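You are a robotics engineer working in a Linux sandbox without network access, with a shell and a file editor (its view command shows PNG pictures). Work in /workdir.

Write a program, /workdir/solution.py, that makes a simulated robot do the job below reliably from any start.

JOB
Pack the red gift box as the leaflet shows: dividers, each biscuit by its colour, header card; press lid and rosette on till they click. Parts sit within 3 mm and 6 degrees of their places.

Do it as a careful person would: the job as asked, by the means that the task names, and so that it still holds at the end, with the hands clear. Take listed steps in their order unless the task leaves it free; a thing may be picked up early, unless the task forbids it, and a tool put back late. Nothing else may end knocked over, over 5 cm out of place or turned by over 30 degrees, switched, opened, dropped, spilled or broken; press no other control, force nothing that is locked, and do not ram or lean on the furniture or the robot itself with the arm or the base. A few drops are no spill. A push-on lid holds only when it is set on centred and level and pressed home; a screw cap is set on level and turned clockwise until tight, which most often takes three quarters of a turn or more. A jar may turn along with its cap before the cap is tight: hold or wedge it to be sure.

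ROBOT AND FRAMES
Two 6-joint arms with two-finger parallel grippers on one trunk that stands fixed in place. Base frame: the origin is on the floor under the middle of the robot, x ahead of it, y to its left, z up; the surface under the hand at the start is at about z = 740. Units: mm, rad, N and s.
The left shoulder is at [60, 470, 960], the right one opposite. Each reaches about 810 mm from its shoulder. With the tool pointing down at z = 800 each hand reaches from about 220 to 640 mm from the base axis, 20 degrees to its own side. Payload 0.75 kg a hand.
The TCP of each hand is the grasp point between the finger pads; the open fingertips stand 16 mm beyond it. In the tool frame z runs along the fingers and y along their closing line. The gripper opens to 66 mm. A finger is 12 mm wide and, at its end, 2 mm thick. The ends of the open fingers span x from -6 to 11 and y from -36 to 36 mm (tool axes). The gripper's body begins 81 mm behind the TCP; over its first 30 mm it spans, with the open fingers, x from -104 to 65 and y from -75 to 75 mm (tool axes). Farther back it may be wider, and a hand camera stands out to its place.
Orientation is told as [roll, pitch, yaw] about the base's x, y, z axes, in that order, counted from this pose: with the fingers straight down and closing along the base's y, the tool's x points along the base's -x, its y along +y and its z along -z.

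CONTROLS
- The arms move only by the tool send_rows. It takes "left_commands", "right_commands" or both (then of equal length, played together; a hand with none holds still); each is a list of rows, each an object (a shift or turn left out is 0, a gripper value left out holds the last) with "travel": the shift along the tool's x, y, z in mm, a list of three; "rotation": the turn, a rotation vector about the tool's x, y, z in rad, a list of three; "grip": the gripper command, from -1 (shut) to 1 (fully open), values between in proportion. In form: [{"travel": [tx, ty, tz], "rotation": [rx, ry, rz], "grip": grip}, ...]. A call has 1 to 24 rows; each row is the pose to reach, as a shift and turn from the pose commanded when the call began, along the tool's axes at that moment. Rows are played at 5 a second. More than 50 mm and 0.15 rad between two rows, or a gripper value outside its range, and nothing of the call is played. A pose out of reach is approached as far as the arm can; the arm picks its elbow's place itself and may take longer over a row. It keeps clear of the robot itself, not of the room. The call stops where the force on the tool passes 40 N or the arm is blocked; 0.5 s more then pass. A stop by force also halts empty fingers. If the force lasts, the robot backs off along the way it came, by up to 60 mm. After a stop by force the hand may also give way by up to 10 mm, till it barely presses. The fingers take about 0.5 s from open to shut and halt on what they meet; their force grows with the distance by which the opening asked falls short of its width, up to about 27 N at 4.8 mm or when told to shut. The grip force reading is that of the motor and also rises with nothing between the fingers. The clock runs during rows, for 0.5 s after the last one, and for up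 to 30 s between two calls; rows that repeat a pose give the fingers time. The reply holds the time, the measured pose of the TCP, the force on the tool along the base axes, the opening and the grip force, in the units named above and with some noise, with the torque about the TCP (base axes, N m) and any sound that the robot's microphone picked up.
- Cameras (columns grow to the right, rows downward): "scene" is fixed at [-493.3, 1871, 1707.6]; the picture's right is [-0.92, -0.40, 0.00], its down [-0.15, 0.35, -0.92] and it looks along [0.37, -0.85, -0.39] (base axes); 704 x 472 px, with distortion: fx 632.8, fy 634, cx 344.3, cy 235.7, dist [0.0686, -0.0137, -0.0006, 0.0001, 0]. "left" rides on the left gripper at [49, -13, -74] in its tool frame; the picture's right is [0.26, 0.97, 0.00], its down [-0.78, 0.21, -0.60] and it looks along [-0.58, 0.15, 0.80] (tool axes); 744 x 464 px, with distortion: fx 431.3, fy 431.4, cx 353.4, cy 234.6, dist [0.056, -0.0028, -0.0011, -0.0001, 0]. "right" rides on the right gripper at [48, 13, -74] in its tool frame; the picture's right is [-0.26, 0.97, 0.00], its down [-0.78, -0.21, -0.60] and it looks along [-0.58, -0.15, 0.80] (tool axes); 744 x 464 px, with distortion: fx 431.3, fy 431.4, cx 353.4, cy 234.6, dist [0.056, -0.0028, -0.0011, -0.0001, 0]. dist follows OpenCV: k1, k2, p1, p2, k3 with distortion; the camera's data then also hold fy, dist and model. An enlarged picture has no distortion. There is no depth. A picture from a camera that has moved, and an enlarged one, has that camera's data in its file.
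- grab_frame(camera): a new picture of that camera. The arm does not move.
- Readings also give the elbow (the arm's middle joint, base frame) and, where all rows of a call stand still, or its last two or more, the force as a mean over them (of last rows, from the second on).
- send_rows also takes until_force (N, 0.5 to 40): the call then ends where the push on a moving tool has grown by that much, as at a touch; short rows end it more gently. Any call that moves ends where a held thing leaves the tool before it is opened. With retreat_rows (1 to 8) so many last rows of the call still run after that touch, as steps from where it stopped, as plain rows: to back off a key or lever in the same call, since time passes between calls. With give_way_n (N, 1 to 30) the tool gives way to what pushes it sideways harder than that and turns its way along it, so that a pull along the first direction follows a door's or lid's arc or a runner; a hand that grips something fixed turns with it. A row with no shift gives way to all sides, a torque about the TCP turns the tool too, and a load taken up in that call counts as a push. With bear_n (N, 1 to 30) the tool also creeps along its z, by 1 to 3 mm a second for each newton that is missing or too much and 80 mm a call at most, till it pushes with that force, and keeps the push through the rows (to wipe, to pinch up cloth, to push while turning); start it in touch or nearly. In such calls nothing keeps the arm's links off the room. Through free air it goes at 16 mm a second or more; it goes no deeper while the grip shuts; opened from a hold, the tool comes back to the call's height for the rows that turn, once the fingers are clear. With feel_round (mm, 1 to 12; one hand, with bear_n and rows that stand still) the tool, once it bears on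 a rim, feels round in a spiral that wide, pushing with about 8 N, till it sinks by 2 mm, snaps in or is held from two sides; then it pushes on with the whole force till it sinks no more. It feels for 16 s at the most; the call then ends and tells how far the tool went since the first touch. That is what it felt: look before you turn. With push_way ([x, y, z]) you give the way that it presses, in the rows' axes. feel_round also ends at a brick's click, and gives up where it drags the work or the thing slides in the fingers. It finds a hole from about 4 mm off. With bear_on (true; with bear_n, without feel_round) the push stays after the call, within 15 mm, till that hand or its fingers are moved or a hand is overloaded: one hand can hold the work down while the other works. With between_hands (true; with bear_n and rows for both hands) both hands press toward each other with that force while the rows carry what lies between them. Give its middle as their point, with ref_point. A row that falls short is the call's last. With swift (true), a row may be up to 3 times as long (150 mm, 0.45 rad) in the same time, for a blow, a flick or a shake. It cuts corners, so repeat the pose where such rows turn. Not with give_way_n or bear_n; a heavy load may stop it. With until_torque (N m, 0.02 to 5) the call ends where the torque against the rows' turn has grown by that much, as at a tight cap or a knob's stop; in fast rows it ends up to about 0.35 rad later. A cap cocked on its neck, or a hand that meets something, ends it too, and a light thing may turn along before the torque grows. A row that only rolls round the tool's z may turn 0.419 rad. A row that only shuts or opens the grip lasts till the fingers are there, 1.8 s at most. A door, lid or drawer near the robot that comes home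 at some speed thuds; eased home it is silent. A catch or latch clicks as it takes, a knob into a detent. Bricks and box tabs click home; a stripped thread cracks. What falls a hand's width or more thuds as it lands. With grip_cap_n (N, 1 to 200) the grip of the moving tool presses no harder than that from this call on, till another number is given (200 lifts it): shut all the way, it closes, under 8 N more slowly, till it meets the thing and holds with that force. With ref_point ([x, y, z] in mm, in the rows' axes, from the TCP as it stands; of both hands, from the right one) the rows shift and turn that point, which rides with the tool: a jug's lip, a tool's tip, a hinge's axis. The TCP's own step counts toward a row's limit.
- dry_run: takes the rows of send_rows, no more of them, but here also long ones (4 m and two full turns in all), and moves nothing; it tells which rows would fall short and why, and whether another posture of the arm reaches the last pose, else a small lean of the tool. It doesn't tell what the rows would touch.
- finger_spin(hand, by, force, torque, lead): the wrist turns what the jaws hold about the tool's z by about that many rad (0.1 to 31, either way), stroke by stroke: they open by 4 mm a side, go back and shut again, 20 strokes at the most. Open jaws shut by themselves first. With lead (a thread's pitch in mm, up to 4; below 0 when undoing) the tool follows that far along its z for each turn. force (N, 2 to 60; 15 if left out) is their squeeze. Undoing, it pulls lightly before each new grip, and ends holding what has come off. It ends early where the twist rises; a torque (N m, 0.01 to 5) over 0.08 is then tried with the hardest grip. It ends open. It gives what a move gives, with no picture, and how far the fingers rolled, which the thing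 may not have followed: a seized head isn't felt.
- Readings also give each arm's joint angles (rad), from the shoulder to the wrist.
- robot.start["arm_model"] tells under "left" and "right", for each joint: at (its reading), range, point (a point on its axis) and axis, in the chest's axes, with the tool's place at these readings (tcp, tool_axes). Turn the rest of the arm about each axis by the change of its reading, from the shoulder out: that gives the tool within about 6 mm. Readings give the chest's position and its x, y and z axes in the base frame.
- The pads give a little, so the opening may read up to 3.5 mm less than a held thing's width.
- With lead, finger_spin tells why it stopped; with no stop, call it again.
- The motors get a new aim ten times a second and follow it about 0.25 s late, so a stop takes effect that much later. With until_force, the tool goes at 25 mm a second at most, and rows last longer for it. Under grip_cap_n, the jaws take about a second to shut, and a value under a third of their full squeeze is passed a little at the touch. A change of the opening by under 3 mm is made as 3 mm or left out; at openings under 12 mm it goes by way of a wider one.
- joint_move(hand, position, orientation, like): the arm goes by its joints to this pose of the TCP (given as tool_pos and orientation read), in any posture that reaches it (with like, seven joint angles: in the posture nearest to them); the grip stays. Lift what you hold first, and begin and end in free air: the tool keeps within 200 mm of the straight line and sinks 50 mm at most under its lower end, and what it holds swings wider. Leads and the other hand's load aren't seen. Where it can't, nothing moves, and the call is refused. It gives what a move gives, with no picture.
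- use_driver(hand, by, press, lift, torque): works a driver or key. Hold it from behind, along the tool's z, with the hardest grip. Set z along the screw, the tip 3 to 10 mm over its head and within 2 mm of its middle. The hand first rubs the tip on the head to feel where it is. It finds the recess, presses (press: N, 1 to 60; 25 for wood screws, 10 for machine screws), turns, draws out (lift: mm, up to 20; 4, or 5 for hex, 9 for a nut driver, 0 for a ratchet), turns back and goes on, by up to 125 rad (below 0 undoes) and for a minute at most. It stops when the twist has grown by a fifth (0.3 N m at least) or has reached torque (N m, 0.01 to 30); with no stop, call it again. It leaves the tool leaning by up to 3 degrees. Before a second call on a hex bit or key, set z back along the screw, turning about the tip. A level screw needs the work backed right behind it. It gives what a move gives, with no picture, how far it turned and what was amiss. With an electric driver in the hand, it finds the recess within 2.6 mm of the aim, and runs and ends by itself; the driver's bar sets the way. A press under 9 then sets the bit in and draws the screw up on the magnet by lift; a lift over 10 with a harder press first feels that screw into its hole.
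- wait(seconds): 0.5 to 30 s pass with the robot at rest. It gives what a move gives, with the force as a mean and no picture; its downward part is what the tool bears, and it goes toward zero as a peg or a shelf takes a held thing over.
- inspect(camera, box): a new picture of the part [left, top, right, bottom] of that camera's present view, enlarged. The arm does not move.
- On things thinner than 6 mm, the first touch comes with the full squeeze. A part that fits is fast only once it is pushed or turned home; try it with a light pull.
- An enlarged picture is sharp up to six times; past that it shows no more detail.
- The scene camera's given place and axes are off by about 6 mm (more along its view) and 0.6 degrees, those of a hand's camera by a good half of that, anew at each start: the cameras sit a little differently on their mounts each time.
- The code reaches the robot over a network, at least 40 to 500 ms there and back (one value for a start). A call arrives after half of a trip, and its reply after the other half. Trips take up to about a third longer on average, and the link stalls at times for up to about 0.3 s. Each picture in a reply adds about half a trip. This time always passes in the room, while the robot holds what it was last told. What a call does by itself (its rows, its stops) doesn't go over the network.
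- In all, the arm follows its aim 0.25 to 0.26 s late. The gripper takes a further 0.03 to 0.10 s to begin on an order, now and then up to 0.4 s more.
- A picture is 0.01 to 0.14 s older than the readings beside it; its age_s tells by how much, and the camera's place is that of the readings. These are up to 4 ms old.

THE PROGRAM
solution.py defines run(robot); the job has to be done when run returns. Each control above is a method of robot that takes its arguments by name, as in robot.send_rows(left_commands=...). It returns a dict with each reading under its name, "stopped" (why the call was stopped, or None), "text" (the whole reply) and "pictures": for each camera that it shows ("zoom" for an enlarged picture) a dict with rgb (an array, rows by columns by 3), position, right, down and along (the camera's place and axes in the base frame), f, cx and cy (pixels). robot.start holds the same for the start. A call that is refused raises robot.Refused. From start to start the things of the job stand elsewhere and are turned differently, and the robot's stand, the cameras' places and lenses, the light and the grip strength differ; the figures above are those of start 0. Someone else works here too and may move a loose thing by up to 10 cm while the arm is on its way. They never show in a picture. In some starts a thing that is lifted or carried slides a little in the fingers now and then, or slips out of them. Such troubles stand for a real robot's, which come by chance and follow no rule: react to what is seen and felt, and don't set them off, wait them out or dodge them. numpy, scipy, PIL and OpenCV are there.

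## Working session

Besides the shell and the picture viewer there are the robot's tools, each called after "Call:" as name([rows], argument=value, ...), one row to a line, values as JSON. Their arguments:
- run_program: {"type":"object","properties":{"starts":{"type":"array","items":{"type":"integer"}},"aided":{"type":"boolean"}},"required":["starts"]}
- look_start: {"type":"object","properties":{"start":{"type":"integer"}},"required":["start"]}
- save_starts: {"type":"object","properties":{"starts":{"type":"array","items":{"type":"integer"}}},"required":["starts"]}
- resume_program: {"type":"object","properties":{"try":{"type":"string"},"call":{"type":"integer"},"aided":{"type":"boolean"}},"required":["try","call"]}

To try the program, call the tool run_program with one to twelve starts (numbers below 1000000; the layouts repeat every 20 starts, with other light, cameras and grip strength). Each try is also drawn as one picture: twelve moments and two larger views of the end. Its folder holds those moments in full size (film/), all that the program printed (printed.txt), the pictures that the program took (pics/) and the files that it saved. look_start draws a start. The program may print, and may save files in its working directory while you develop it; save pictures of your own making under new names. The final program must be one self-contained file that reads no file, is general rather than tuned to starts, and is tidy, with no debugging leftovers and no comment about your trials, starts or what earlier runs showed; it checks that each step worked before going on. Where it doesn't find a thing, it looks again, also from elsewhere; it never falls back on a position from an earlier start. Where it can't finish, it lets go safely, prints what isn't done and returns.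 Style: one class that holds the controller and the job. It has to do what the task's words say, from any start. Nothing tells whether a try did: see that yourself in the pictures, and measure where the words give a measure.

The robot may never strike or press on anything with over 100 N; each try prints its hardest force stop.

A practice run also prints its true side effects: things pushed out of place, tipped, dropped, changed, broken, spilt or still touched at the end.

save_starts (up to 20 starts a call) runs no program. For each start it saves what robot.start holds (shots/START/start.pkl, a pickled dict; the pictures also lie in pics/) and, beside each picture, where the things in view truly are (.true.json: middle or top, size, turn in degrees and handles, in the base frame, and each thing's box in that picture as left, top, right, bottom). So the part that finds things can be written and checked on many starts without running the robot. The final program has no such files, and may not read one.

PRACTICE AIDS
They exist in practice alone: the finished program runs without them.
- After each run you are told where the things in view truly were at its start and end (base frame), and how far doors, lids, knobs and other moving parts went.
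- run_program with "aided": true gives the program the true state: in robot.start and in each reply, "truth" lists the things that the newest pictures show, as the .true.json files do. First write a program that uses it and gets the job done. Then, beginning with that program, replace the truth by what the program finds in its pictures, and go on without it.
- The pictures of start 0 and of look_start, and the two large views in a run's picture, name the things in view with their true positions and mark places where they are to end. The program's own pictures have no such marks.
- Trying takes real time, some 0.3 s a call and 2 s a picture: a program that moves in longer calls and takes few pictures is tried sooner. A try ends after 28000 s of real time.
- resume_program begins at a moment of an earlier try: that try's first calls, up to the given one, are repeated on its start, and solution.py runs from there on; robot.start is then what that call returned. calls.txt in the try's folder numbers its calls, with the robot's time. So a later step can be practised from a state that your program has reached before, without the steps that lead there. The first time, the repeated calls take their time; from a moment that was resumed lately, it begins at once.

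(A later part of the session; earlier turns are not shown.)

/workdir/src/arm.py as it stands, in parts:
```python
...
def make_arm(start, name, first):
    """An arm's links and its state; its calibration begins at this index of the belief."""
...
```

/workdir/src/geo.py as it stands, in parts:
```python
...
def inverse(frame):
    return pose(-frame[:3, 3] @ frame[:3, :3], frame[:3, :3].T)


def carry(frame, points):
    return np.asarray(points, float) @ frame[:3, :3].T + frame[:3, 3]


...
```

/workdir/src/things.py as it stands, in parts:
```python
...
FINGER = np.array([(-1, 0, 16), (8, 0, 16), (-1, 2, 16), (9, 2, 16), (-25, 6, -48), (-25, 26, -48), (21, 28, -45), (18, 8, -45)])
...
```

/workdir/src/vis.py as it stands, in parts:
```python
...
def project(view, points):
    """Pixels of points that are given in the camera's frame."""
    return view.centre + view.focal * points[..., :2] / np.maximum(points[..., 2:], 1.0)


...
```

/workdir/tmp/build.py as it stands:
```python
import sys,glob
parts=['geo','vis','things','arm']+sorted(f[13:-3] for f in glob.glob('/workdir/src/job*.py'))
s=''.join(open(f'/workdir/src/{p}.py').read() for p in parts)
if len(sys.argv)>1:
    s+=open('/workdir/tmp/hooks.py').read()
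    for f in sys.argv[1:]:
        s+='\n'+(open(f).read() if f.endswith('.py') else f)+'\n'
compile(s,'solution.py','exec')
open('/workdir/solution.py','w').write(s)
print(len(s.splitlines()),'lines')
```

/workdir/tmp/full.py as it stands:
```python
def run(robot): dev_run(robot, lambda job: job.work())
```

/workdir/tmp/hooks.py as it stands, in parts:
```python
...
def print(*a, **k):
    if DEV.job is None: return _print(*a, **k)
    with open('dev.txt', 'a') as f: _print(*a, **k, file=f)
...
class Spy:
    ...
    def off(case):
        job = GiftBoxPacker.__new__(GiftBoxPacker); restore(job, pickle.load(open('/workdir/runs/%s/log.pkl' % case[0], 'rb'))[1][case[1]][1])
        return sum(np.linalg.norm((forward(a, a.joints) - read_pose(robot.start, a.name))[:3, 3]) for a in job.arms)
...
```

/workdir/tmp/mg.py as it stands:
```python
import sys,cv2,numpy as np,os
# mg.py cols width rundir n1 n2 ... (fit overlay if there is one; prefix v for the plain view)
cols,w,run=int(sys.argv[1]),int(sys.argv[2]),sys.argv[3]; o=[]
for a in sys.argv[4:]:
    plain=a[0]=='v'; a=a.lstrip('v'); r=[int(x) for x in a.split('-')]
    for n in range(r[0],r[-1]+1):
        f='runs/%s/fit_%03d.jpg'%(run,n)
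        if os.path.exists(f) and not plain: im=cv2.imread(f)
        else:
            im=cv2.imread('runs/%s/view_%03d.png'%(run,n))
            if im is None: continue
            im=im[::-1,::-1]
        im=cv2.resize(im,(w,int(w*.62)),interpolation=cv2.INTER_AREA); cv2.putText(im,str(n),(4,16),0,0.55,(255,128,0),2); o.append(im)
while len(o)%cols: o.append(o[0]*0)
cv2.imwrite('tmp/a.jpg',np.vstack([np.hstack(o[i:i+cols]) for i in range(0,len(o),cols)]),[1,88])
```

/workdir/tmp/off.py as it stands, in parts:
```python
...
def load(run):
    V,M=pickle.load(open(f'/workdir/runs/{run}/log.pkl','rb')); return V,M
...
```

Call:
run_program(starts=[46,38,22,41], aided=true)

```text
start 46: the program ran to its end; ended at 495 s after 326 calls; force stops 1, the hardest at 40 N; side effects: none; picture: runs/037_start46/film.png
truly, at the start (base frame, mm): long divider middle [464.0, -300.0, 762.0], turned -90.0 degrees; long divider middle [496.0, -300.0, 762.0], turned -90.0 degrees; short divider middle [368.0, -300.0, 762.0], turned -90.0 degrees; short divider middle [400.0, -300.0, 762.0], turned -90.0 degrees; short divider middle [432.0, -300.0, 762.0], turned -90.0 degrees; iced biscuit middle [472.0, 256.0, 752.0], turned -147.0 degrees; iced biscuit middle [386.0, 135.0, 752.0], turned -52.0 degrees; iced biscuit middle [394.0, 200.0, 752.0], turned -35.0 degrees; iced biscuit middle [416.0, 335.0, 752.0], turned 27.0 degrees; iced biscuit middle [463.0, 191.0, 752.0], turned 18.0 degrees; iced biscuit middle [481.0, 321.0, 752.0], turned 155.0 degrees; iced biscuit middle [406.0, 266.0, 752.0], turned -54.0 degrees; iced biscuit middle [526.0, 180.0, 752.0], turned -101.0 degrees; iced biscuit middle [538.0, 244.0, 752.0], turned 119.0 degrees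; iced biscuit middle [448.0, 123.0, 752.0], turned -121.0 degrees; iced biscuit middle [515.0, 112.0, 752.0], turned -129.0 degrees
truly, at the end (base frame, mm): long divider middle [464.0, -300.0, 762.0], turned -90.0 degrees; long divider middle [496.0, -300.0, 762.0], turned -90.0 degrees; short divider middle [368.0, -300.0, 762.0], turned -90.0 degrees; short divider middle [400.0, -300.0, 762.0], turned -90.0 degrees; short divider middle [432.0, -300.0, 762.0], turned -90.0 degrees; iced biscuit middle [472.0, 256.0, 752.0], turned -147.0 degrees; iced biscuit middle [386.0, 135.0, 752.0], turned -52.0 degrees; iced biscuit middle [394.0, 200.0, 752.0], turned -35.0 degrees; iced biscuit middle [416.0, 335.0, 752.0], turned 27.0 degrees; iced biscuit middle [463.0, 191.0, 752.0], turned 18.0 degrees; iced biscuit middle [481.0, 321.0, 752.0], turned 155.0 degrees; iced biscuit middle [406.0, 266.0, 752.0], turned -54.0 degrees; iced biscuit middle [526.0, 180.0, 752.0], turned -101.0 degrees; iced biscuit middle [538.0, 244.0, 752.0], turned 119.0 degrees; iced biscuit middle [448.0, 123.0, 752.0], turned -121.0 degrees; iced biscuit middle [515.0, 112.0, 752.0], turned -129.0 degrees
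n 1 3 1 5 | 2 1 2 2 8 | 1 0 9 1 10 | n 1 4 1 20 | 2 1 3 2 21 | 1 1 4 1 21 | n 0 13 1 20 | 2 0 14 2 24 | 1 0 13 1 21 | n 0 -0 0 17 | EXC RuntimeError('the rosette is not between the fingers')

start 38: the program ran to its end; ended at 342 s after 209 calls; force stops 0; side effects: gift bow is still touched; picture: runs/037_start38/film.png
truly, at the start (base frame, mm): long divider middle [464.0, -250.0, 762.0], turned -90.0 degrees; long divider middle [496.0, -250.0, 762.0], turned -90.0 degrees; short divider middle [368.0, -250.0, 762.0], turned -90.0 degrees; short divider middle [400.0, -250.0, 762.0], turned -90.0 degrees; short divider middle [432.0, -250.0, 762.0], turned -90.0 degrees; iced biscuit middle [483.0, 343.0, 752.0], turned -128.0 degrees; iced biscuit middle [441.0, 201.0, 752.0], turned -33.0 degrees; iced biscuit middle [427.0, 266.0, 752.0], turned -16.0 degrees; iced biscuit middle [405.0, 400.0, 752.0], turned 45.0 degrees; iced biscuit middle [496.0, 280.0, 752.0], turned 37.0 degrees; iced biscuit middle [471.0, 408.0, 752.0], turned 174.0 degrees; iced biscuit middle [417.0, 331.0, 752.0], turned -35.0 degrees; iced biscuit middle [559.0, 289.0, 752.0], turned -82.0 degrees; iced biscuit middle [550.0, 353.0, 752.0], turned 138.0 degrees; iced biscuit middle [504.0, 210.0, 752.0], turned -103.0 degrees; iced biscuit middle [570.0, 222.0, 752.0], turned -110.0 degrees
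truly, at the end (base frame, mm): long divider middle [464.0, -250.0, 762.0], turned -90.0 degrees; long divider middle [496.0, -250.0, 762.0], turned -90.0 degrees; short divider middle [368.0, -250.0, 762.0], turned -90.0 degrees; short divider middle [400.0, -250.0, 762.0], turned -90.0 degrees; short divider middle [432.0, -250.0, 762.0], turned -90.0 degrees; iced biscuit middle [483.0, 343.0, 752.0], turned -128.0 degrees; iced biscuit middle [441.0, 201.0, 752.0], turned -33.0 degrees; iced biscuit middle [427.0, 266.0, 752.0], turned -16.0 degrees; iced biscuit middle [405.0, 400.0, 752.0], turned 45.0 degrees; iced biscuit middle [496.0, 280.0, 752.0], turned 37.0 degrees; iced biscuit middle [471.0, 408.0, 752.0], turned 174.0 degrees; iced biscuit middle [417.0, 331.0, 752.0], turned -35.0 degrees; iced biscuit middle [559.0, 289.0, 752.0], turned -82.0 degrees; iced biscuit middle [550.0, 353.0, 752.0], turned 138.0 degrees; iced biscuit middle [504.0, 210.0, 752.0], turned -103.0 degrees; iced biscuit middle [570.0, 222.0, 752.0], turned -110.0 degrees
n 1 2 1 -2 | 2 1 3 2 -5 | 1 1 3 1 -5 | n 1 3 1 -6 | 2 1 2 2 -6 | 1 1 6 1 -9 | EXC RuntimeError('the right arm cannot reach along its way')

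start 22: the program ran to its end; ended at 34 s after 27 calls; force stops 0; side effects: none; picture: runs/037_start22/film.png
truly, at the start (base frame, mm): long divider middle [364.0, -200.0, 762.0], turned -90.0 degrees; long divider middle [396.0, -200.0, 762.0], turned -90.0 degrees; short divider middle [268.0, -200.0, 762.0], turned -90.0 degrees; short divider middle [300.0, -200.0, 762.0], turned -90.0 degrees; short divider middle [332.0, -200.0, 762.0], turned -90.0 degrees; iced biscuit middle [372.0, 402.0, 752.0], turned -127.0 degrees; iced biscuit middle [331.0, 259.0, 752.0], turned -33.0 degrees; iced biscuit middle [318.0, 324.0, 752.0], turned -16.0 degrees; iced biscuit middle [294.0, 458.0, 752.0], turned 46.0 degrees; iced biscuit middle [386.0, 338.0, 752.0], turned 37.0 degrees; iced biscuit middle [360.0, 466.0, 752.0], turned 174.0 degrees; iced biscuit middle [307.0, 389.0, 752.0], turned -34.0 degrees; iced biscuit middle [449.0, 348.0, 752.0], turned -81.0 degrees; iced biscuit middle [439.0, 412.0, 752.0], turned 138.0 degrees; iced biscuit middle [394.0, 268.0, 752.0], turned -102.0 degrees; iced biscuit middle [461.0, 281.0, 752.0], turned -110.0 degrees
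truly, at the end (base frame, mm): long divider middle [364.0, -200.0, 762.0], turned -90.0 degrees; long divider middle [396.0, -200.0, 762.0], turned -90.0 degrees; short divider middle [268.0, -200.0, 762.0], turned -90.0 degrees; short divider middle [300.0, -200.0, 762.0], turned -90.0 degrees; short divider middle [332.0, -200.0, 762.0], turned -90.0 degrees; iced biscuit middle [372.0, 402.0, 752.0], turned -127.0 degrees; iced biscuit middle [331.0, 259.0, 752.0], turned -33.0 degrees; iced biscuit middle [318.0, 324.0, 752.0], turned -16.0 degrees; iced biscuit middle [294.0, 458.0, 752.0], turned 46.0 degrees; iced biscuit middle [386.0, 338.0, 752.0], turned 37.0 degrees; iced biscuit middle [360.0, 466.0, 752.0], turned 174.0 degrees; iced biscuit middle [307.0, 389.0, 752.0], turned -34.0 degrees; iced biscuit middle [449.0, 348.0, 752.0], turned -81.0 degrees; iced biscuit middle [439.0, 412.0, 752.0], turned 138.0 degrees; iced biscuit middle [394.0, 268.0, 752.0], turned -102.0 degrees; iced biscuit middle [461.0, 281.0, 752.0], turned -110.0 degrees
EXC RuntimeError('the right camera does not show its fingers')

start 41: the program ran to its end; ended at 182 s after 96 calls; force stops 0; side effects: none; picture: runs/037_start41/film.png
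truly, at the start (base frame, mm): long divider middle [364.0, -350.0, 762.0], turned -90.0 degrees; long divider middle [396.0, -350.0, 762.0], turned -90.0 degrees; short divider middle [268.0, -350.0, 762.0], turned -90.0 degrees; short divider middle [300.0, -350.0, 762.0], turned -90.0 degrees; short divider middle [332.0, -350.0, 762.0], turned -90.0 degrees; iced biscuit middle [412.0, 250.0, 752.0], turned -120.0 degrees; iced biscuit middle [390.0, 104.0, 752.0], turned -25.0 degrees; iced biscuit middle [368.0, 166.0, 752.0], turned -8.0 degrees; iced biscuit middle [326.0, 295.0, 752.0], turned 54.0 degrees; iced biscuit middle [433.0, 189.0, 752.0], turned 45.0 degrees; iced biscuit middle [391.0, 313.0, 752.0], turned -178.0 degrees; iced biscuit middle [348.0, 229.0, 752.0], turned -27.0 degrees; iced biscuit middle [494.0, 208.0, 752.0], turned -73.0 degrees; iced biscuit middle [476.0, 270.0, 752.0], turned 146.0 degrees; iced biscuit middle [451.0, 121.0, 752.0], turned -94.0 degrees; iced biscuit middle [516.0, 142.0, 752.0], turned -102.0 degrees
truly, at the end (base frame, mm): long divider middle [364.0, -350.0, 762.0], turned -90.0 degrees; long divider middle [396.0, -350.0, 762.0], turned -90.0 degrees; short divider middle [268.0, -350.0, 762.0], turned -90.0 degrees; short divider middle [300.0, -350.0, 762.0], turned -90.0 degrees; short divider middle [332.0, -350.0, 762.0], turned -90.0 degrees; iced biscuit middle [412.0, 250.0, 752.0], turned -120.0 degrees; iced biscuit middle [390.0, 104.0, 752.0], turned -25.0 degrees; iced biscuit middle [368.0, 166.0, 752.0], turned -8.0 degrees; iced biscuit middle [326.0, 295.0, 752.0], turned 54.0 degrees; iced biscuit middle [433.0, 189.0, 752.0], turned 45.0 degrees; iced biscuit middle [391.0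, 313.0, 752.0], turned -178.0 degrees; iced biscuit middle [348.0, 229.0, 752.0], turned -27.0 degrees; iced biscuit middle [494.0, 208.0, 752.0], turned -73.0 degrees; iced biscuit middle [476.0, 270.0, 752.0], turned 146.0 degrees; iced biscuit middle [451.0, 121.0, 752.0], turned -94.0 degrees; iced biscuit middle [516.0, 142.0, 752.0], turned -102.0 degrees
EXC RuntimeError('the rosette is not where it was')
```

```bash
cd /workdir; grep -v "settle" runs/037_start46/dev.txt | sed -n '14,200p' | cut -c1-150 | grep -v "slide True" | head -60; echo; tail -12 runs/037_start41/dev.txt | cut -c1-300; cat runs/037_start22/dev.txt | cut -c1-200
```

```text
box [538.06 -57.38] leaflet [118.82 112.47] -0
long (490 -302 0) long (459 -302 0) short(428 -302 0) short(397 -302 0) short(364 -302 0) lid(636 -331 -21) roset(388 -446 0) card(370 -56 0) pink(383
box [538.06 -57.38] leaflet [118.82 112.47] -0
long (490 -302 0) long (459 -302 0) short(428 -302 0) short(397 -302 0) short(364 -302 0) lid(636 -331 -21) roset(388 -446 0) card(370 -56 0) pink(383
PICK lid None right cost 1.9 at [ 635.74 -331.45]  to [ 0.   0.  37.5] offset 0.0 tilt 0.45 call 65 view 29
   sight True v29 116/117 rest 0/0 s14 100% in box [95.5 -275.4 7.9 | 0.0 -0.2 -21.8] 
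   call 77 send_rows stopped: stopped in row 5 (right hand): the held thing left the tool; the commanded pose is now the measured one | right joints a
Trouble: the right arm met something on its way
Trouble: the lid is not between the fingers
box [538.8 -56.5] leaflet [118.23 111.42] -0
lid(613 -339 -25) roset(393 -448 0) long (490 -302 0) long (459 -302 0) short(428 -302 0) short(397 -302 0) short(364 -302 0) card(370 -56 0) pink(383
PICK lid None right cost 1.8 at [ 613.06 -338.87]  to [ 0.   0.  37.5] offset 0.0 tilt 0.45 call 87 view 33
   sight True v33 110/113 rest 0/0 s5 98% in box [70.4 -282.6 8.4 | -0.0 -0.1 -25.9] 
   sight True v34 128/243 rest 77/105 s5 41% in box [-0.7 -1.3 58.2 | -0.6 0.1 0.1] in hand [0.6 0.1 0.2 | 0.2 0.2 -0.1]
   sight True v36 132/240 rest 56/99 s11 45% in box [0.4 -0.2 47.2 | 0.7 -0.1 0.5] in hand [0.1 -0.1 1.2 | -0.4 -0.3 -0.2]
   sight True v38 128/231 rest 56/83 s4 45% in box [1.0 -0.1 38.5 | 0.2 0.3 0.0] in hand [0.0 -0.1 1.3 | -0.6 0.1 -0.1]
   SINKS -4 True height 1.8
   call 115 send_rows stopped: stopped in row 6 (right hand): the force on the tool passed its limit at 40 N (the readings are from after the stop); t
   PRESS 2 [-3. -2.  4.]
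   sight True v40 158/255 rest 57/117 s8 47% in box [0.5 -0.5 37.2 | 0.2 -0.1 0.1] 
   LEFT lid True [0.5 -0.5 -0.3 | 0.2 -0.1 0.1] 
== mark step18 call 121 t 203 view 42 cpu 17
PICK rosette None right cost 2.6 at [ 392.56 -448.37]  to [ 0.  0. 53.] offset 0.0 tilt 0.30 call 121 view 42
   sight True v42 56/55 rest 0/0 s1 104% in box [-152.5 -388.8 13.0 | -0.1 -0.3 -15.3] 
== mark over call 140 t 243 view 43 cpu 18
   sight True v43 84/112 rest 253/435 s5 75% in box [1.3 -2.0 79.4 | -0.2 -0.6 45.1] in hand [0.6 0.0 2.1 | 0.3 -0.3 -0.0]
   sight True v45 90/121 rest 230/414 s2 70% in box [0.9 -0.5 68.7 | -0.6 1.7 45.1] in hand [0.7 -0.0 2.6 | 0.1 1.0 0.0]
   sight True v47 86/122 rest 193/384 s4 65% in box [0.2 0.2 54.9 | -1.3 3.1 45.1] in hand [0.9 -0.0 3.2 | -0.0 4.6 0.0]
   SINKS -1 True height 3.1
   sight True v49 87/120 rest 259/443 s4 66% in box [1.3 1.6 81.7 | -0.8 3.0 45.2] in hand [0.9 -0.1 2.9 | -0.3 4.1 0.1]
   sight True v51 83/119 rest 221/425 s4 65% in box [-0.9 -0.2 70.9 | 0.5 1.3 45.5] in hand [1.2 0.1 2.7 | -1.3 5.1 0.1]
   sight True v53 92/116 rest 217/401 s4 77% in box [-1.1 -0.5 60.2 | -0.3 0.5 45.3] in hand [1.2 0.2 2.4 | -1.3 5.5 0.1]
   SINKS 8 True height 7.5
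   sight True v55 86/114 rest 175/363 s3 69% in box [0.0 0.5 53.7 | -1.0 2.7 44.8] in hand [1.7 0.2 1.9 | -1.4 8.4 0.2]
   SINKS -1 True height 1.8
   sight True v57 92/115 rest 227/447 s2 73% in box [0.2 0.3 79.2 | -1.1 4.1 45.0] in hand [1.8 0.2 1.4 | -1.9 9.5 0.3]
   sight True v59 89/105 rest 220/426 s3 82% in box [-0.7 -0.7 71.7 | -0.3 0.2 45.1] in hand [2.0 0.3 1.1 | -1.8 9.3 0.3]
   sight True v61 78/104 rest 212/381 s3 74% in box [2.9 4.1 62.3 | 0.2 -0.2 45.0] in hand [1.0 0.1 1.0 | -1.7 10.0 0.2]
   SINKS -1 False height 9.4
   sight True v63 89/109 rest 209/434 s2 82% in box [2.7 3.8 86.0 | -1.8 3.3 44.7] in hand [1.0 0.1 0.9 | -1.3 13.7 0.3]
   sight True v65 94/116 rest 224/403 s4 82% in box [0.3 -0.6 70.9 | -1.8 2.7 44.5] in hand [1.1 0.2 1.1 | -0.4 16.4 0.3]
   sight True v67 89/110 rest 177/339 s5 80% in box [0.3 1.1 56.0 | -1.4 3.0 45.1] in hand [1.4 0.2 0.8 | -0.4 19.8 0.3]
   SINKS -1 True height 4.4
   sight True v69 92/114 rest 226/430 s4 82% in box [0.2 1.7 80.7 | -0.3 -1.3 44.8] in hand [1.3 0.5 -0.6 | 0.4 15.5 0.3]
   sight True v71 93/115 rest 212/399 s4 80% in box [1.1 -0.3 67.5 | -0.8 2.1 45.2] in hand [1.2 0.2 1.0 | 0.5 16.9 0.3]
   sight True v73 89/109 rest 168/341 s4 81% in box [0.8 1.1 58.8 | -1.1 3.3 45.2] in hand [1.4 0.2 0.7 | 0.5 20.3 0.3]
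   SINKS 8 True height 7.2
   sight True v75 75/98 rest 129/350 s2 78% in box [-0.9 -0.3 55.7 | -0.3 0.4 45.1] in hand [2.1 0.3 -0.8 | 0.5 21.0 0.3]
   SINKS -1 True height 2.9
   sight True v77 91/104 rest 193/409 s2 88% in box [0.8 1.0 80.3 | -1.4 3.9 45.3] in hand [2.0 0.2 -0.2 | 0.2 24.7 0.3]
   sight True v79 71/88 rest 184/372 s3 82% in box [-0.0 -1.1 71.1 | -0.0 0.3 45.0] in hand [2.1 0.4 -0.3 | -0.1 24.8 0.3]
   sight True v81 68/83 rest 113/341 s13 78% in box [-2.6 -0.7 55.1 | 1.9 -3.7 45.1] in hand [2.2 0.4 -2.2 | -0.0 20.9 0.3]
   SINKS -1 True height 3.8
   sight True v83 75/97 rest 190/382 s17 76% in box [-1.2 0.8 84.6 | 3.1 -6.8 45.1] in hand [2.5 2.0 -4.0 | -0.2 18.2 0.3]
   sight True v85 80/102 rest 215/385 s7 74% in box [-1.1 1.0 69.8 | -0.0 -0.5 44.8] in hand [2.4 2.3 -3.7 | 0.3 17.6 0.4]
   sight True v87 76/98 rest 183/387 s4 73% in box [1.2 4.1 65.4 | -0.7 1.3 45.0] in hand [1.0 2.5 -4.4 | 0.4 19.9 0.4]
   SINKS -1 False height 13.0
   sight True v89 98/112 rest 196/426 s15 83% in box [2.9 4.8 91.8 | -3.0 4.5 44.4] in hand [1.0 2.5 -5.1 | 1.5 24.0 0.4]
   sight True v91 71/89 rest 192/370 s6 81% in box [-0.9 -1.0 71.3 | -0.3 -0.1 44.7] in hand [1.6 1.9 -6.0 | 2.3 23.4 0.5]
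   sight True v93 70/77 rest 181/376 s2 90% in box [-0.9 1.4 66.4 | 0.1 -0.6 44.9] in hand [1.6 2.1 -7.5 | 2.5 23.6 0.5]

   PRESS 1 [-11. -11.  14.]
   sight True v36 225/253 rest 74/97 s15 79% in box [0.3 -0.5 37.1 | 0.1 0.0 0.2] 
   LEFT lid True [0.3 -0.5 -0.4 | 0.1 0.0 0.2] 
== mark step18 call 94 t 174 view 38 cpu 13
PICK rosette None right cost 1.1 at [ 375.26 -516.75]  to [ 0.  0. 53.] offset 0.0 tilt 0.15 call 94 view 38
   sight False v38 0/72 rest 0/0 s0 2% in box [-68.6 -407.9 13.0 | 0.0 0.0 -14.6] 
  dev_run:2045
  trial:2095
  pick:1995
  pick:1530
 RuntimeError('the rosette is not where it was')
calls 96 views 39 cpu 14
   fit calibrate_camera<prepare v0 204/205 rest 0/0 s3 98%
   fit calibrate_camera<prepare v2 68/208 rest 0/0 s4 30%
   fit calibrate_camera<prepare v4 41/208 rest 0/0 s5 5%
   fit calibrate_camera<prepare v6 17/208 rest 0/0 s3 5%
   fit calibrate_camera<prepare v8 16/189 rest 0/0 s0 5%
  dev_run:2045
  trial:2093
  prepare:1272
 RuntimeError('the right camera does not show its fingers')
calls 27 views 10 cpu 2
```

```bash
cd /workdir && cat > tmp/c1.py <<'E'
exec(open('/workdir/tmp/off.py').read())
out=[]
for s in sorted(int(d.split('/')[-1]) for d in glob.glob('/workdir/shots/*')):
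    st=pickle.load(open(f'/workdir/shots/{s}/start.pkl','rb'))
    for k,name in enumerate(('left','right')):
        arm=make_arm(st,name,0); v=arm.lens; m=np.zeros(v.rgb.shape[:2],np.uint8)
        for side in (1,-1):
            cv2.fillConvexPoly(m,cv2.convexHull(project(v,carry(inverse(arm.mount),(FINGER+33*Y)*(1,side,1))).astype(np.int32)),1)
        m=cv2.erode(m,np.ones((21,21)))>0; m[:5]=m[-5:]=0; m[:,:5]=m[:,-5:]=0
        f=v.rgb[m].max(-1); out.append((np.median(f),np.percentile(f,90),np.percentile(v.rgb.max(-1),75),(v.rgb.min(-1)>248).mean(),s,name))
for o in sorted(out)[::-1][:14]+sorted(out)[::8][::-1]: print('%.0f %.0f table %.0f sat %.2f'%o[:4],*o[4:])
E
python tmp/c1.py; python tmp/mg.py 3 480 037_start22 v0 v2 v3 v5 v7 v9
```

```text
84 241 table 255 sat 0.48 22 right
49 74 table 249 sat 0.08 0 right
48 73 table 243 sat 0.01 25 right
47 60 table 248 sat 0.06 25 left
45 246 table 236 sat 0.00 31 right
45 188 table 255 sat 0.19 8 right
43 65 table 228 sat 0.00 19 right
42 148 table 230 sat 0.05 30 left
42 57 table 242 sat 0.00 19 left
41 204 table 215 sat 0.00 21 right
41 62 table 227 sat 0.00 28 right
41 146 table 252 sat 0.16 1 left
40 185 table 221 sat 0.00 37 right
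40 140 table 236 sat 0.09 23 left
42 148 table 230 sat 0.05 30 left
40 129 table 220 sat 0.00 1 right
38 56 table 201 sat 0.00 16 right
36 59 table 200 sat 0.02 0 left
34 48 table 197 sat 0.00 39 right
33 42 table 207 sat 0.00 32 left
32 133 table 209 sat 0.00 4 left
30 54 table 192 sat 0.00 10 right
27 55 table 160 sat 0.00 24 right
24 51 table 156 sat 0.00 15 left
```

View /workdir/tmp/a.jpg

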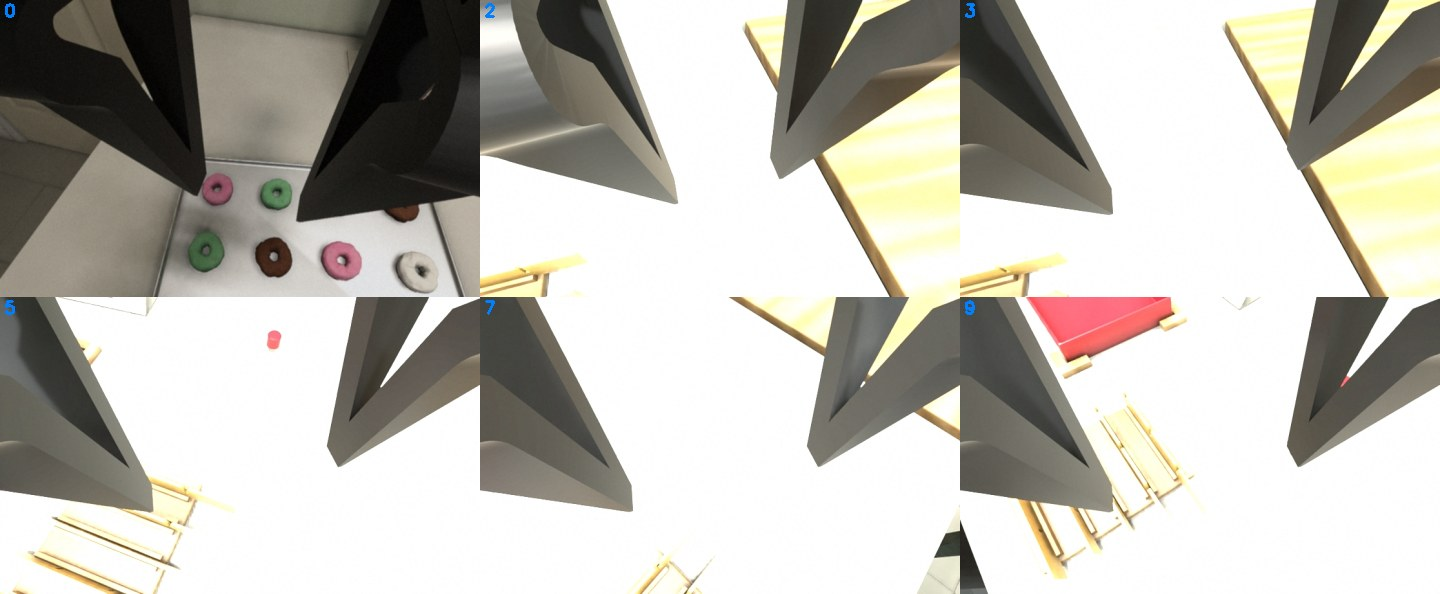

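```bash
cd /workdir && python tmp/build.py tmp/full.py
```

```text
2093 lines
```

Call:
run_program(starts=[38,41,42,47,52,54,57,66], aided=true)

```text
start 38: the program ran to its end; ended at 1998 s after 1087 calls; force stops 0; side effects: none; picture: runs/038_start38/film.png
truly, at the start (base frame, mm): long divider middle [464.0, -250.0, 762.0], turned -90.0 degrees; long divider middle [496.0, -250.0, 762.0], turned -90.0 degrees; short divider middle [368.0, -250.0, 762.0], turned -90.0 degrees; short divider middle [400.0, -250.0, 762.0], turned -90.0 degrees; short divider middle [432.0, -250.0, 762.0], turned -90.0 degrees; iced biscuit middle [483.0, 343.0, 752.0], turned -128.0 degrees; iced biscuit middle [441.0, 201.0, 752.0], turned -33.0 degrees; iced biscuit middle [427.0, 266.0, 752.0], turned -16.0 degrees; iced biscuit middle [405.0, 400.0, 752.0], turned 45.0 degrees; iced biscuit middle [496.0, 280.0, 752.0], turned 37.0 degrees; iced biscuit middle [471.0, 408.0, 752.0], turned 174.0 degrees; iced biscuit middle [417.0, 331.0, 752.0], turned -35.0 degrees; iced biscuit middle [559.0, 289.0, 752.0], turned -82.0 degrees; iced biscuit middle [550.0, 353.0, 752.0], turned 138.0 degrees; iced biscuit middle [504.0, 210.0, 752.0], turned -103.0 degrees; iced biscuit middle [570.0, 222.0, 752.0], turned -110.0 degrees
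truly, at the end (base frame, mm): long divider middle [518.0, -4.0, 758.0], turned -90.0 degrees; long divider middle [566.0, -6.0, 758.0], turned -90.0 degrees; short divider middle [542.0, 43.0, 758.0], turned 179.0 degrees; short divider middle [541.0, -53.0, 758.0], turned 179.0 degrees; short divider middle [542.0, -5.0, 758.0], turned 179.0 degrees; iced biscuit middle [495.0, 68.0, 752.0], turned -143.0 degrees; iced biscuit middle [543.0, 67.0, 752.0], turned -33.0 degrees; iced biscuit middle [542.0, 20.0, 752.0], turned 44.0 degrees; iced biscuit middle [494.0, -76.0, 752.0], turned 0.0 degrees; iced biscuit middle [494.0, 18.0, 752.0], turned 22.0 degrees; iced biscuit middle [590.0, 67.0, 752.0], turned -142.0 degrees; iced biscuit middle [589.0, 20.0, 752.0], turned 55.0 degrees; iced biscuit middle [542.0, -76.0, 752.0], turned -141.0 degrees; iced biscuit middle [493.0, -29.0, 752.0], turned 107.0 degrees; iced biscuit middle [543.0, -29.0, 752.0], turned -149.0 degrees; iced biscuit middle [592.0, -29.0, 752.0], turned -120.0 degrees

start 41: the program ran to its end; ended at 1726 s after 839 calls; force stops 0; side effects: none; picture: runs/038_start41/film.png
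truly, at the start (base frame, mm): long divider middle [364.0, -350.0, 762.0], turned -90.0 degrees; long divider middle [396.0, -350.0, 762.0], turned -90.0 degrees; short divider middle [268.0, -350.0, 762.0], turned -90.0 degrees; short divider middle [300.0, -350.0, 762.0], turned -90.0 degrees; short divider middle [332.0, -350.0, 762.0], turned -90.0 degrees; iced biscuit middle [412.0, 250.0, 752.0], turned -120.0 degrees; iced biscuit middle [390.0, 104.0, 752.0], turned -25.0 degrees; iced biscuit middle [368.0, 166.0, 752.0], turned -8.0 degrees; iced biscuit middle [326.0, 295.0, 752.0], turned 54.0 degrees; iced biscuit middle [433.0, 189.0, 752.0], turned 45.0 degrees; iced biscuit middle [391.0, 313.0, 752.0], turned -178.0 degrees; iced biscuit middle [348.0, 229.0, 752.0], turned -27.0 degrees; iced biscuit middle [494.0, 208.0, 752.0], turned -73.0 degrees; iced biscuit middle [476.0, 270.0, 752.0], turned 146.0 degrees; iced biscuit middle [451.0, 121.0, 752.0], turned -94.0 degrees; iced biscuit middle [516.0, 142.0, 752.0], turned -102.0 degrees
truly, at the end (base frame, mm): long divider middle [467.0, -105.0, 758.0], turned -90.0 degrees; long divider middle [419.0, -105.0, 758.0], turned -90.0 degrees; short divider middle [443.0, -153.0, 758.0], turned -180.0 degrees; short divider middle [443.0, -57.0, 758.0], turned -180.0 degrees; short divider middle [442.0, -105.0, 758.0], turned -180.0 degrees; iced biscuit middle [394.0, -33.0, 752.0], turned -135.0 degrees; iced biscuit middle [394.0, -81.0, 752.0], turned -25.0 degrees; iced biscuit middle [491.0, -33.0, 752.0], turned 7.0 degrees; iced biscuit middle [395.0, -177.0, 752.0], turned 38.0 degrees; iced biscuit middle [443.0, -34.0, 752.0], turned 45.0 degrees; iced biscuit middle [396.0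, -129.0, 752.0], turned 167.0 degrees; iced biscuit middle [443.0, -129.0, 752.0], turned -73.0 degrees; iced biscuit middle [443.0, -177.0, 752.0], turned -89.0 degrees; iced biscuit middle [443.0, -82.0, 752.0], turned 146.0 degrees; iced biscuit middle [491.0, -81.0, 752.0], turned -154.0 degrees; iced biscuit middle [491.0, -127.0, 752.0], turned -162.0 degrees

start 42: the program ran to its end; ended at 2314 s after 1387 calls; force stops 4, the hardest at 46 N; side effects: none; picture: runs/038_start42/film.png
truly, at the start (base frame, mm): long divider middle [364.0, -200.0, 762.0], turned -90.0 degrees; long divider middle [396.0, -200.0, 762.0], turned -90.0 degrees; short divider middle [268.0, -200.0, 762.0], turned -90.0 degrees; short divider middle [300.0, -200.0, 762.0], turned -90.0 degrees; short divider middle [332.0, -200.0, 762.0], turned -90.0 degrees; iced biscuit middle [372.0, 402.0, 752.0], turned -127.0 degrees; iced biscuit middle [331.0, 259.0, 752.0], turned -32.0 degrees; iced biscuit middle [317.0, 324.0, 752.0], turned -16.0 degrees; iced biscuit middle [293.0, 458.0, 752.0], turned 46.0 degrees; iced biscuit middle [386.0, 338.0, 752.0], turned 37.0 degrees; iced biscuit middle [360.0, 467.0, 752.0], turned 174.0 degrees; iced biscuit middle [307.0, 389.0, 752.0], turned -34.0 degrees; iced biscuit middle [449.0, 349.0, 752.0], turned -81.0 degrees; iced biscuit middle [439.0, 412.0, 752.0], turned 138.0 degrees; iced biscuit middle [394.0, 268.0, 752.0], turned -102.0 degrees; iced biscuit middle [461.0, 281.0, 752.0], turned -110.0 degrees
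truly, at the end (base frame, mm): long divider middle [417.0, 46.0, 758.0], turned -90.0 degrees; long divider middle [465.0, 46.0, 758.0], turned -90.0 degrees; short divider middle [441.0, -2.0, 758.0], turned -180.0 degrees; short divider middle [440.0, 94.0, 758.0], turned -180.0 degrees; short divider middle [441.0, 46.0, 758.0], turned -180.0 degrees; iced biscuit middle [393.0, 118.0, 752.0], turned -173.0 degrees; iced biscuit middle [391.0, 68.0, 752.0], turned -32.0 degrees; iced biscuit middle [441.0, 69.0, 752.0], turned -30.0 degrees; iced biscuit middle [440.0, 22.0, 752.0], turned 0.0 degrees; iced biscuit middle [443.0, 118.0, 752.0], turned 7.0 degrees; iced biscuit middle [489.0, 71.0, 752.0], turned -64.0 degrees; iced biscuit middle [489.0, 21.0, 752.0], turned -111.0 degrees; iced biscuit middle [489.0, 119.0, 752.0], turned 108.0 degrees; iced biscuit middle [441.0, -26.0, 752.0], turned -125.0 degrees; iced biscuit middle [490.0, -27.0, 752.0], turned 144.0 degrees; header card middle [529.0, 46.0, 779.0], turned -90.0 degrees

start 47: the program ran to its end; ended at 1762 s after 850 calls; force stops 0; side effects: none; picture: runs/038_start47/film.png
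truly, at the start (base frame, mm): long divider middle [414.0, -250.0, 762.0], turned -90.0 degrees; long divider middle [446.0, -250.0, 762.0], turned -90.0 degrees; short divider middle [318.0, -250.0, 762.0], turned -90.0 degrees; short divider middle [350.0, -250.0, 762.0], turned -90.0 degrees; short divider middle [382.0, -250.0, 762.0], turned -90.0 degrees; iced biscuit middle [501.0, 345.0, 752.0], turned -136.0 degrees; iced biscuit middle [440.0, 210.0, 752.0], turned -41.0 degrees; iced biscuit middle [436.0, 276.0, 752.0], turned -24.0 degrees; iced biscuit middle [431.0, 412.0, 752.0], turned 38.0 degrees; iced biscuit middle [506.0, 280.0, 752.0], turned 29.0 degrees; iced biscuit middle [498.0, 411.0, 752.0], turned 166.0 degrees; iced biscuit middle [435.0, 342.0, 752.0], turned -43.0 degrees; iced biscuit middle [569.0, 282.0, 752.0], turned -89.0 degrees; iced biscuit middle [569.0, 346.0, 752.0], turned 130.0 degrees; iced biscuit middle [504.0, 210.0, 752.0], turned -110.0 degrees; iced biscuit middle [572.0, 213.0, 752.0], turned -118.0 degrees
truly, at the end (base frame, mm): long divider middle [467.0, -6.0, 758.0], turned -90.0 degrees; long divider middle [515.0, -6.0, 758.0], turned -90.0 degrees; short divider middle [491.0, 42.0, 758.0], turned -179.0 degrees; short divider middle [491.0, -54.0, 758.0], turned -179.0 degrees; short divider middle [491.0, -6.0, 758.0], turned -179.0 degrees; iced biscuit middle [443.0, 65.0, 752.0], turned -165.0 degrees; iced biscuit middle [443.0, 16.0, 752.0], turned -55.0 degrees; iced biscuit middle [443.0, -31.0, 752.0], turned -31.0 degrees; iced biscuit middle [539.0, 18.0, 752.0], turned -97.0 degrees; iced biscuit middle [492.0, 65.0, 752.0], turned 15.0 degrees; iced biscuit middle [491.0, 17.0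, 752.0], turned 122.0 degrees; iced biscuit middle [492.0, -29.0, 752.0], turned 33.0 degrees; iced biscuit middle [541.0, -29.0, 752.0], turned -134.0 degrees; iced biscuit middle [539.0, 66.0, 752.0], turned 101.0 degrees; iced biscuit middle [443.0, -79.0, 752.0], turned -121.0 degrees; iced biscuit middle [492.0, -79.0, 752.0], turned -148.0 degrees

start 52: the program ran to its end; ended at 2333 s after 1193 calls; force stops 0; side effects: none; picture: runs/038_start52/film.png
truly, at the start (base frame, mm): long divider middle [414.0, -400.0, 762.0], turned -90.0 degrees; long divider middle [446.0, -400.0, 762.0], turned -90.0 degrees; short divider middle [318.0, -400.0, 762.0], turned -90.0 degrees; short divider middle [350.0, -400.0, 762.0], turned -90.0 degrees; short divider middle [382.0, -400.0, 762.0], turned -90.0 degrees; iced biscuit middle [479.0, 212.0, 752.0], turned -153.0 degrees; iced biscuit middle [380.0, 102.0, 752.0], turned -58.0 degrees; iced biscuit middle [396.0, 166.0, 752.0], turned -41.0 degrees; iced biscuit middle [433.0, 297.0, 752.0], turned 20.0 degrees; iced biscuit middle [463.0, 149.0, 752.0], turned 12.0 degrees; iced biscuit middle [496.0, 276.0, 752.0], turned 149.0 degrees; iced biscuit middle [415.0, 229.0, 752.0], turned -60.0 degrees; iced biscuit middle [525.0, 131.0, 752.0], turned -107.0 degrees; iced biscuit middle [544.0, 192.0, 752.0], turned 112.0 degrees; iced biscuit middle [441.0, 82.0, 752.0], turned -128.0 degrees; iced biscuit middle [506.0, 64.0, 752.0], turned -136.0 degrees
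truly, at the end (base frame, mm): long divider middle [470.0, -154.0, 758.0], turned -90.0 degrees; long divider middle [518.0, -154.0, 758.0], turned -90.0 degrees; short divider middle [493.0, -106.0, 758.0], turned -180.0 degrees; short divider middle [493.0, -155.0, 758.0], turned -180.0 degrees; short divider middle [494.0, -202.0, 758.0], turned -180.0 degrees; iced biscuit middle [494.0, -226.0, 752.0], turned 157.0 degrees; iced biscuit middle [446.0, -130.0, 752.0], turned -70.0 degrees; iced biscuit middle [445.0, -178.0, 752.0], turned -70.0 degrees; iced biscuit middle [494.0, -178.0, 752.0], turned -27.0 degrees; iced biscuit middle [493.0, -81.0, 752.0], turned -19.0 degrees; iced biscuit middle [495.0, -130.0, 752.0], turned 98.0 degrees; iced biscuit middle [542.0, -130.0, 752.0], turned -106.0 degrees; iced biscuit middle [543.0, -178.0, 752.0], turned -151.0 degrees; iced biscuit middle [541.0, -82.0, 752.0], turned 66.0 degrees; iced biscuit middle [446.0, -227.0, 752.0], turned -143.0 degrees; iced biscuit middle [445.0, -82.0, 752.0], turned -136.0 degrees

start 54: the program ran to its end; ended at 1880 s after 819 calls; force stops 0; side effects: none; picture: runs/038_start54/film.png
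truly, at the start (base frame, mm): long divider middle [414.0, -300.0, 762.0], turned -90.0 degrees; long divider middle [446.0, -300.0, 762.0], turned -90.0 degrees; short divider middle [318.0, -300.0, 762.0], turned -90.0 degrees; short divider middle [350.0, -300.0, 762.0], turned -90.0 degrees; short divider middle [382.0, -300.0, 762.0], turned -90.0 degrees; iced biscuit middle [496.0, 279.0, 752.0], turned -133.0 degrees; iced biscuit middle [442.0, 141.0, 752.0], turned -38.0 degrees; iced biscuit middle [435.0, 207.0, 752.0], turned -21.0 degrees; iced biscuit middle [423.0, 342.0, 752.0], turned 40.0 degrees; iced biscuit middle [504.0, 215.0, 752.0], turned 32.0 degrees; iced biscuit middle [490.0, 345.0, 752.0], turned 169.0 degrees; iced biscuit middle [430.0, 273.0, 752.0], turned -40.0 degrees; iced biscuit middle [567.0, 219.0, 752.0], turned -87.0 degrees; iced biscuit middle [564.0, 283.0, 752.0], turned 133.0 degrees; iced biscuit middle [506.0, 144.0, 752.0], turned -107.0 degrees; iced biscuit middle [573.0, 151.0, 752.0], turned -115.0 degrees
truly, at the end (base frame, mm): long divider middle [514.0, -57.0, 758.0], turned 90.0 degrees; long divider middle [466.0, -57.0, 758.0], turned -90.0 degrees; short divider middle [490.0, -57.0, 758.0], turned 180.0 degrees; short divider middle [490.0, -104.0, 758.0], turned 179.0 degrees; short divider middle [490.0, -9.0, 758.0], turned -180.0 degrees; iced biscuit middle [442.0, 15.0, 752.0], turned -148.0 degrees; iced biscuit middle [442.0, -33.0, 752.0], turned -38.0 degrees; iced biscuit middle [490.0, -33.0, 752.0], turned -36.0 degrees; iced biscuit middle [442.0, -129.0, 752.0], turned 5.0 degrees; iced biscuit middle [538.0, -128.0, 752.0], turned -13.0 degrees; iced biscuit middle [538.0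, 15.0, 752.0], turned 153.0 degrees; iced biscuit middle [490.0, -80.0, 752.0], turned -59.0 degrees; iced biscuit middle [490.0, -128.0, 752.0], turned -132.0 degrees; iced biscuit middle [442.0, -81.0, 752.0], turned 117.0 degrees; iced biscuit middle [538.0, -33.0, 752.0], turned -108.0 degrees; iced biscuit middle [539.0, -80.0, 752.0], turned -161.0 degrees

start 57: the program ran to its end; ended at 1631 s after 844 calls; force stops 0; side effects: none; picture: runs/038_start57/film.png
truly, at the start (base frame, mm): long divider middle [364.0, -400.0, 762.0], turned -90.0 degrees; long divider middle [396.0, -400.0, 762.0], turned -90.0 degrees; short divider middle [268.0, -400.0, 762.0], turned -90.0 degrees; short divider middle [300.0, -400.0, 762.0], turned -90.0 degrees; short divider middle [332.0, -400.0, 762.0], turned -90.0 degrees; iced biscuit middle [411.0, 185.0, 752.0], turned -139.0 degrees; iced biscuit middle [343.0, 53.0, 752.0], turned -44.0 degrees; iced biscuit middle [342.0, 119.0, 752.0], turned -27.0 degrees; iced biscuit middle [345.0, 255.0, 752.0], turned 35.0 degrees; iced biscuit middle [412.0, 120.0, 752.0], turned 26.0 degrees; iced biscuit middle [412.0, 251.0, 752.0], turned 163.0 degrees; iced biscuit middle [344.0, 185.0, 752.0], turned -46.0 degrees; iced biscuit middle [476.0, 118.0, 752.0], turned -92.0 degrees; iced biscuit middle [479.0, 182.0, 752.0], turned 127.0 degrees; iced biscuit middle [407.0, 50.0, 752.0], turned -113.0 degrees; iced biscuit middle [475.0, 49.0, 752.0], turned -121.0 degrees
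truly, at the end (base frame, mm): long divider middle [466.0, -154.0, 758.0], turned -90.0 degrees; long divider middle [418.0, -154.0, 758.0], turned -90.0 degrees; short divider middle [443.0, -202.0, 758.0], turned -180.0 degrees; short divider middle [442.0, -106.0, 758.0], turned -180.0 degrees; short divider middle [442.0, -154.0, 758.0], turned -180.0 degrees; iced biscuit middle [492.0, -178.0, 752.0], turned -168.0 degrees; iced biscuit middle [394.0, -130.0, 752.0], turned -59.0 degrees; iced biscuit middle [394.0, -179.0, 752.0], turned 49.0 degrees; iced biscuit middle [442.0, -178.0, 752.0], turned 3.0 degrees; iced biscuit middle [491.0, -227.0, 752.0], turned 12.0 degrees; iced biscuit middle [443.0, -131.0, 752.0], turned 134.0 degrees; iced biscuit middle [491.0, -130.0, 752.0], turned -75.0 degrees; iced biscuit middle [394.0, -82.0, 752.0], turned -91.0 degrees; iced biscuit middle [490.0, -81.0, 752.0], turned 84.0 degrees; iced biscuit middle [395.0, -225.0, 752.0], turned -127.0 degrees; iced biscuit middle [443.0, -225.0, 752.0], turned -120.0 degrees

start 66: the program ran to its end; ended at 1692 s after 928 calls; force stops 0; side effects: none; picture: runs/038_start66/film.png
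truly, at the start (base frame, mm): long divider middle [464.0, -300.0, 762.0], turned -90.0 degrees; long divider middle [496.0, -300.0, 762.0], turned -90.0 degrees; short divider middle [368.0, -300.0, 762.0], turned -90.0 degrees; short divider middle [400.0, -300.0, 762.0], turned -90.0 degrees; short divider middle [432.0, -300.0, 762.0], turned -90.0 degrees; iced biscuit middle [472.0, 256.0, 752.0], turned -147.0 degrees; iced biscuit middle [386.0, 135.0, 752.0], turned -52.0 degrees; iced biscuit middle [394.0, 200.0, 752.0], turned -35.0 degrees; iced biscuit middle [416.0, 335.0, 752.0], turned 27.0 degrees; iced biscuit middle [463.0, 191.0, 752.0], turned 18.0 degrees; iced biscuit middle [482.0, 321.0, 752.0], turned 155.0 degrees; iced biscuit middle [406.0, 266.0, 752.0], turned -54.0 degrees; iced biscuit middle [526.0, 180.0, 752.0], turned -101.0 degrees; iced biscuit middle [538.0, 244.0, 752.0], turned 119.0 degrees; iced biscuit middle [448.0, 122.0, 752.0], turned -121.0 degrees; iced biscuit middle [515.0, 112.0, 752.0], turned -129.0 degrees
truly, at the end (base frame, mm): long divider middle [519.0, -56.0, 758.0], turned -90.0 degrees; long divider middle [567.0, -56.0, 758.0], turned -90.0 degrees; short divider middle [543.0, -56.0, 758.0], turned -180.0 degrees; short divider middle [543.0, -104.0, 758.0], turned 180.0 degrees; short divider middle [543.0, -7.0, 758.0], turned -180.0 degrees; iced biscuit middle [495.0, 18.0, 752.0], turned -161.0 degrees; iced biscuit middle [591.0, -127.0, 752.0], turned -66.0 degrees; iced biscuit middle [493.0, -80.0, 752.0], turned -35.0 degrees; iced biscuit middle [495.0, -127.0, 752.0], turned 12.0 degrees; iced biscuit middle [544.0, 15.0, 752.0], turned 3.0 degrees; iced biscuit middle [542.0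, -31.0, 752.0], turned 120.0 degrees; iced biscuit middle [542.0, -79.0, 752.0], turned -98.0 degrees; iced biscuit middle [542.0, -127.0, 752.0], turned -147.0 degrees; iced biscuit middle [591.0, 16.0, 752.0], turned 163.0 degrees; iced biscuit middle [591.0, -33.0, 752.0], turned -150.0 degrees; iced biscuit middle [592.0, -80.0, 752.0], turned -159.0 degrees
```

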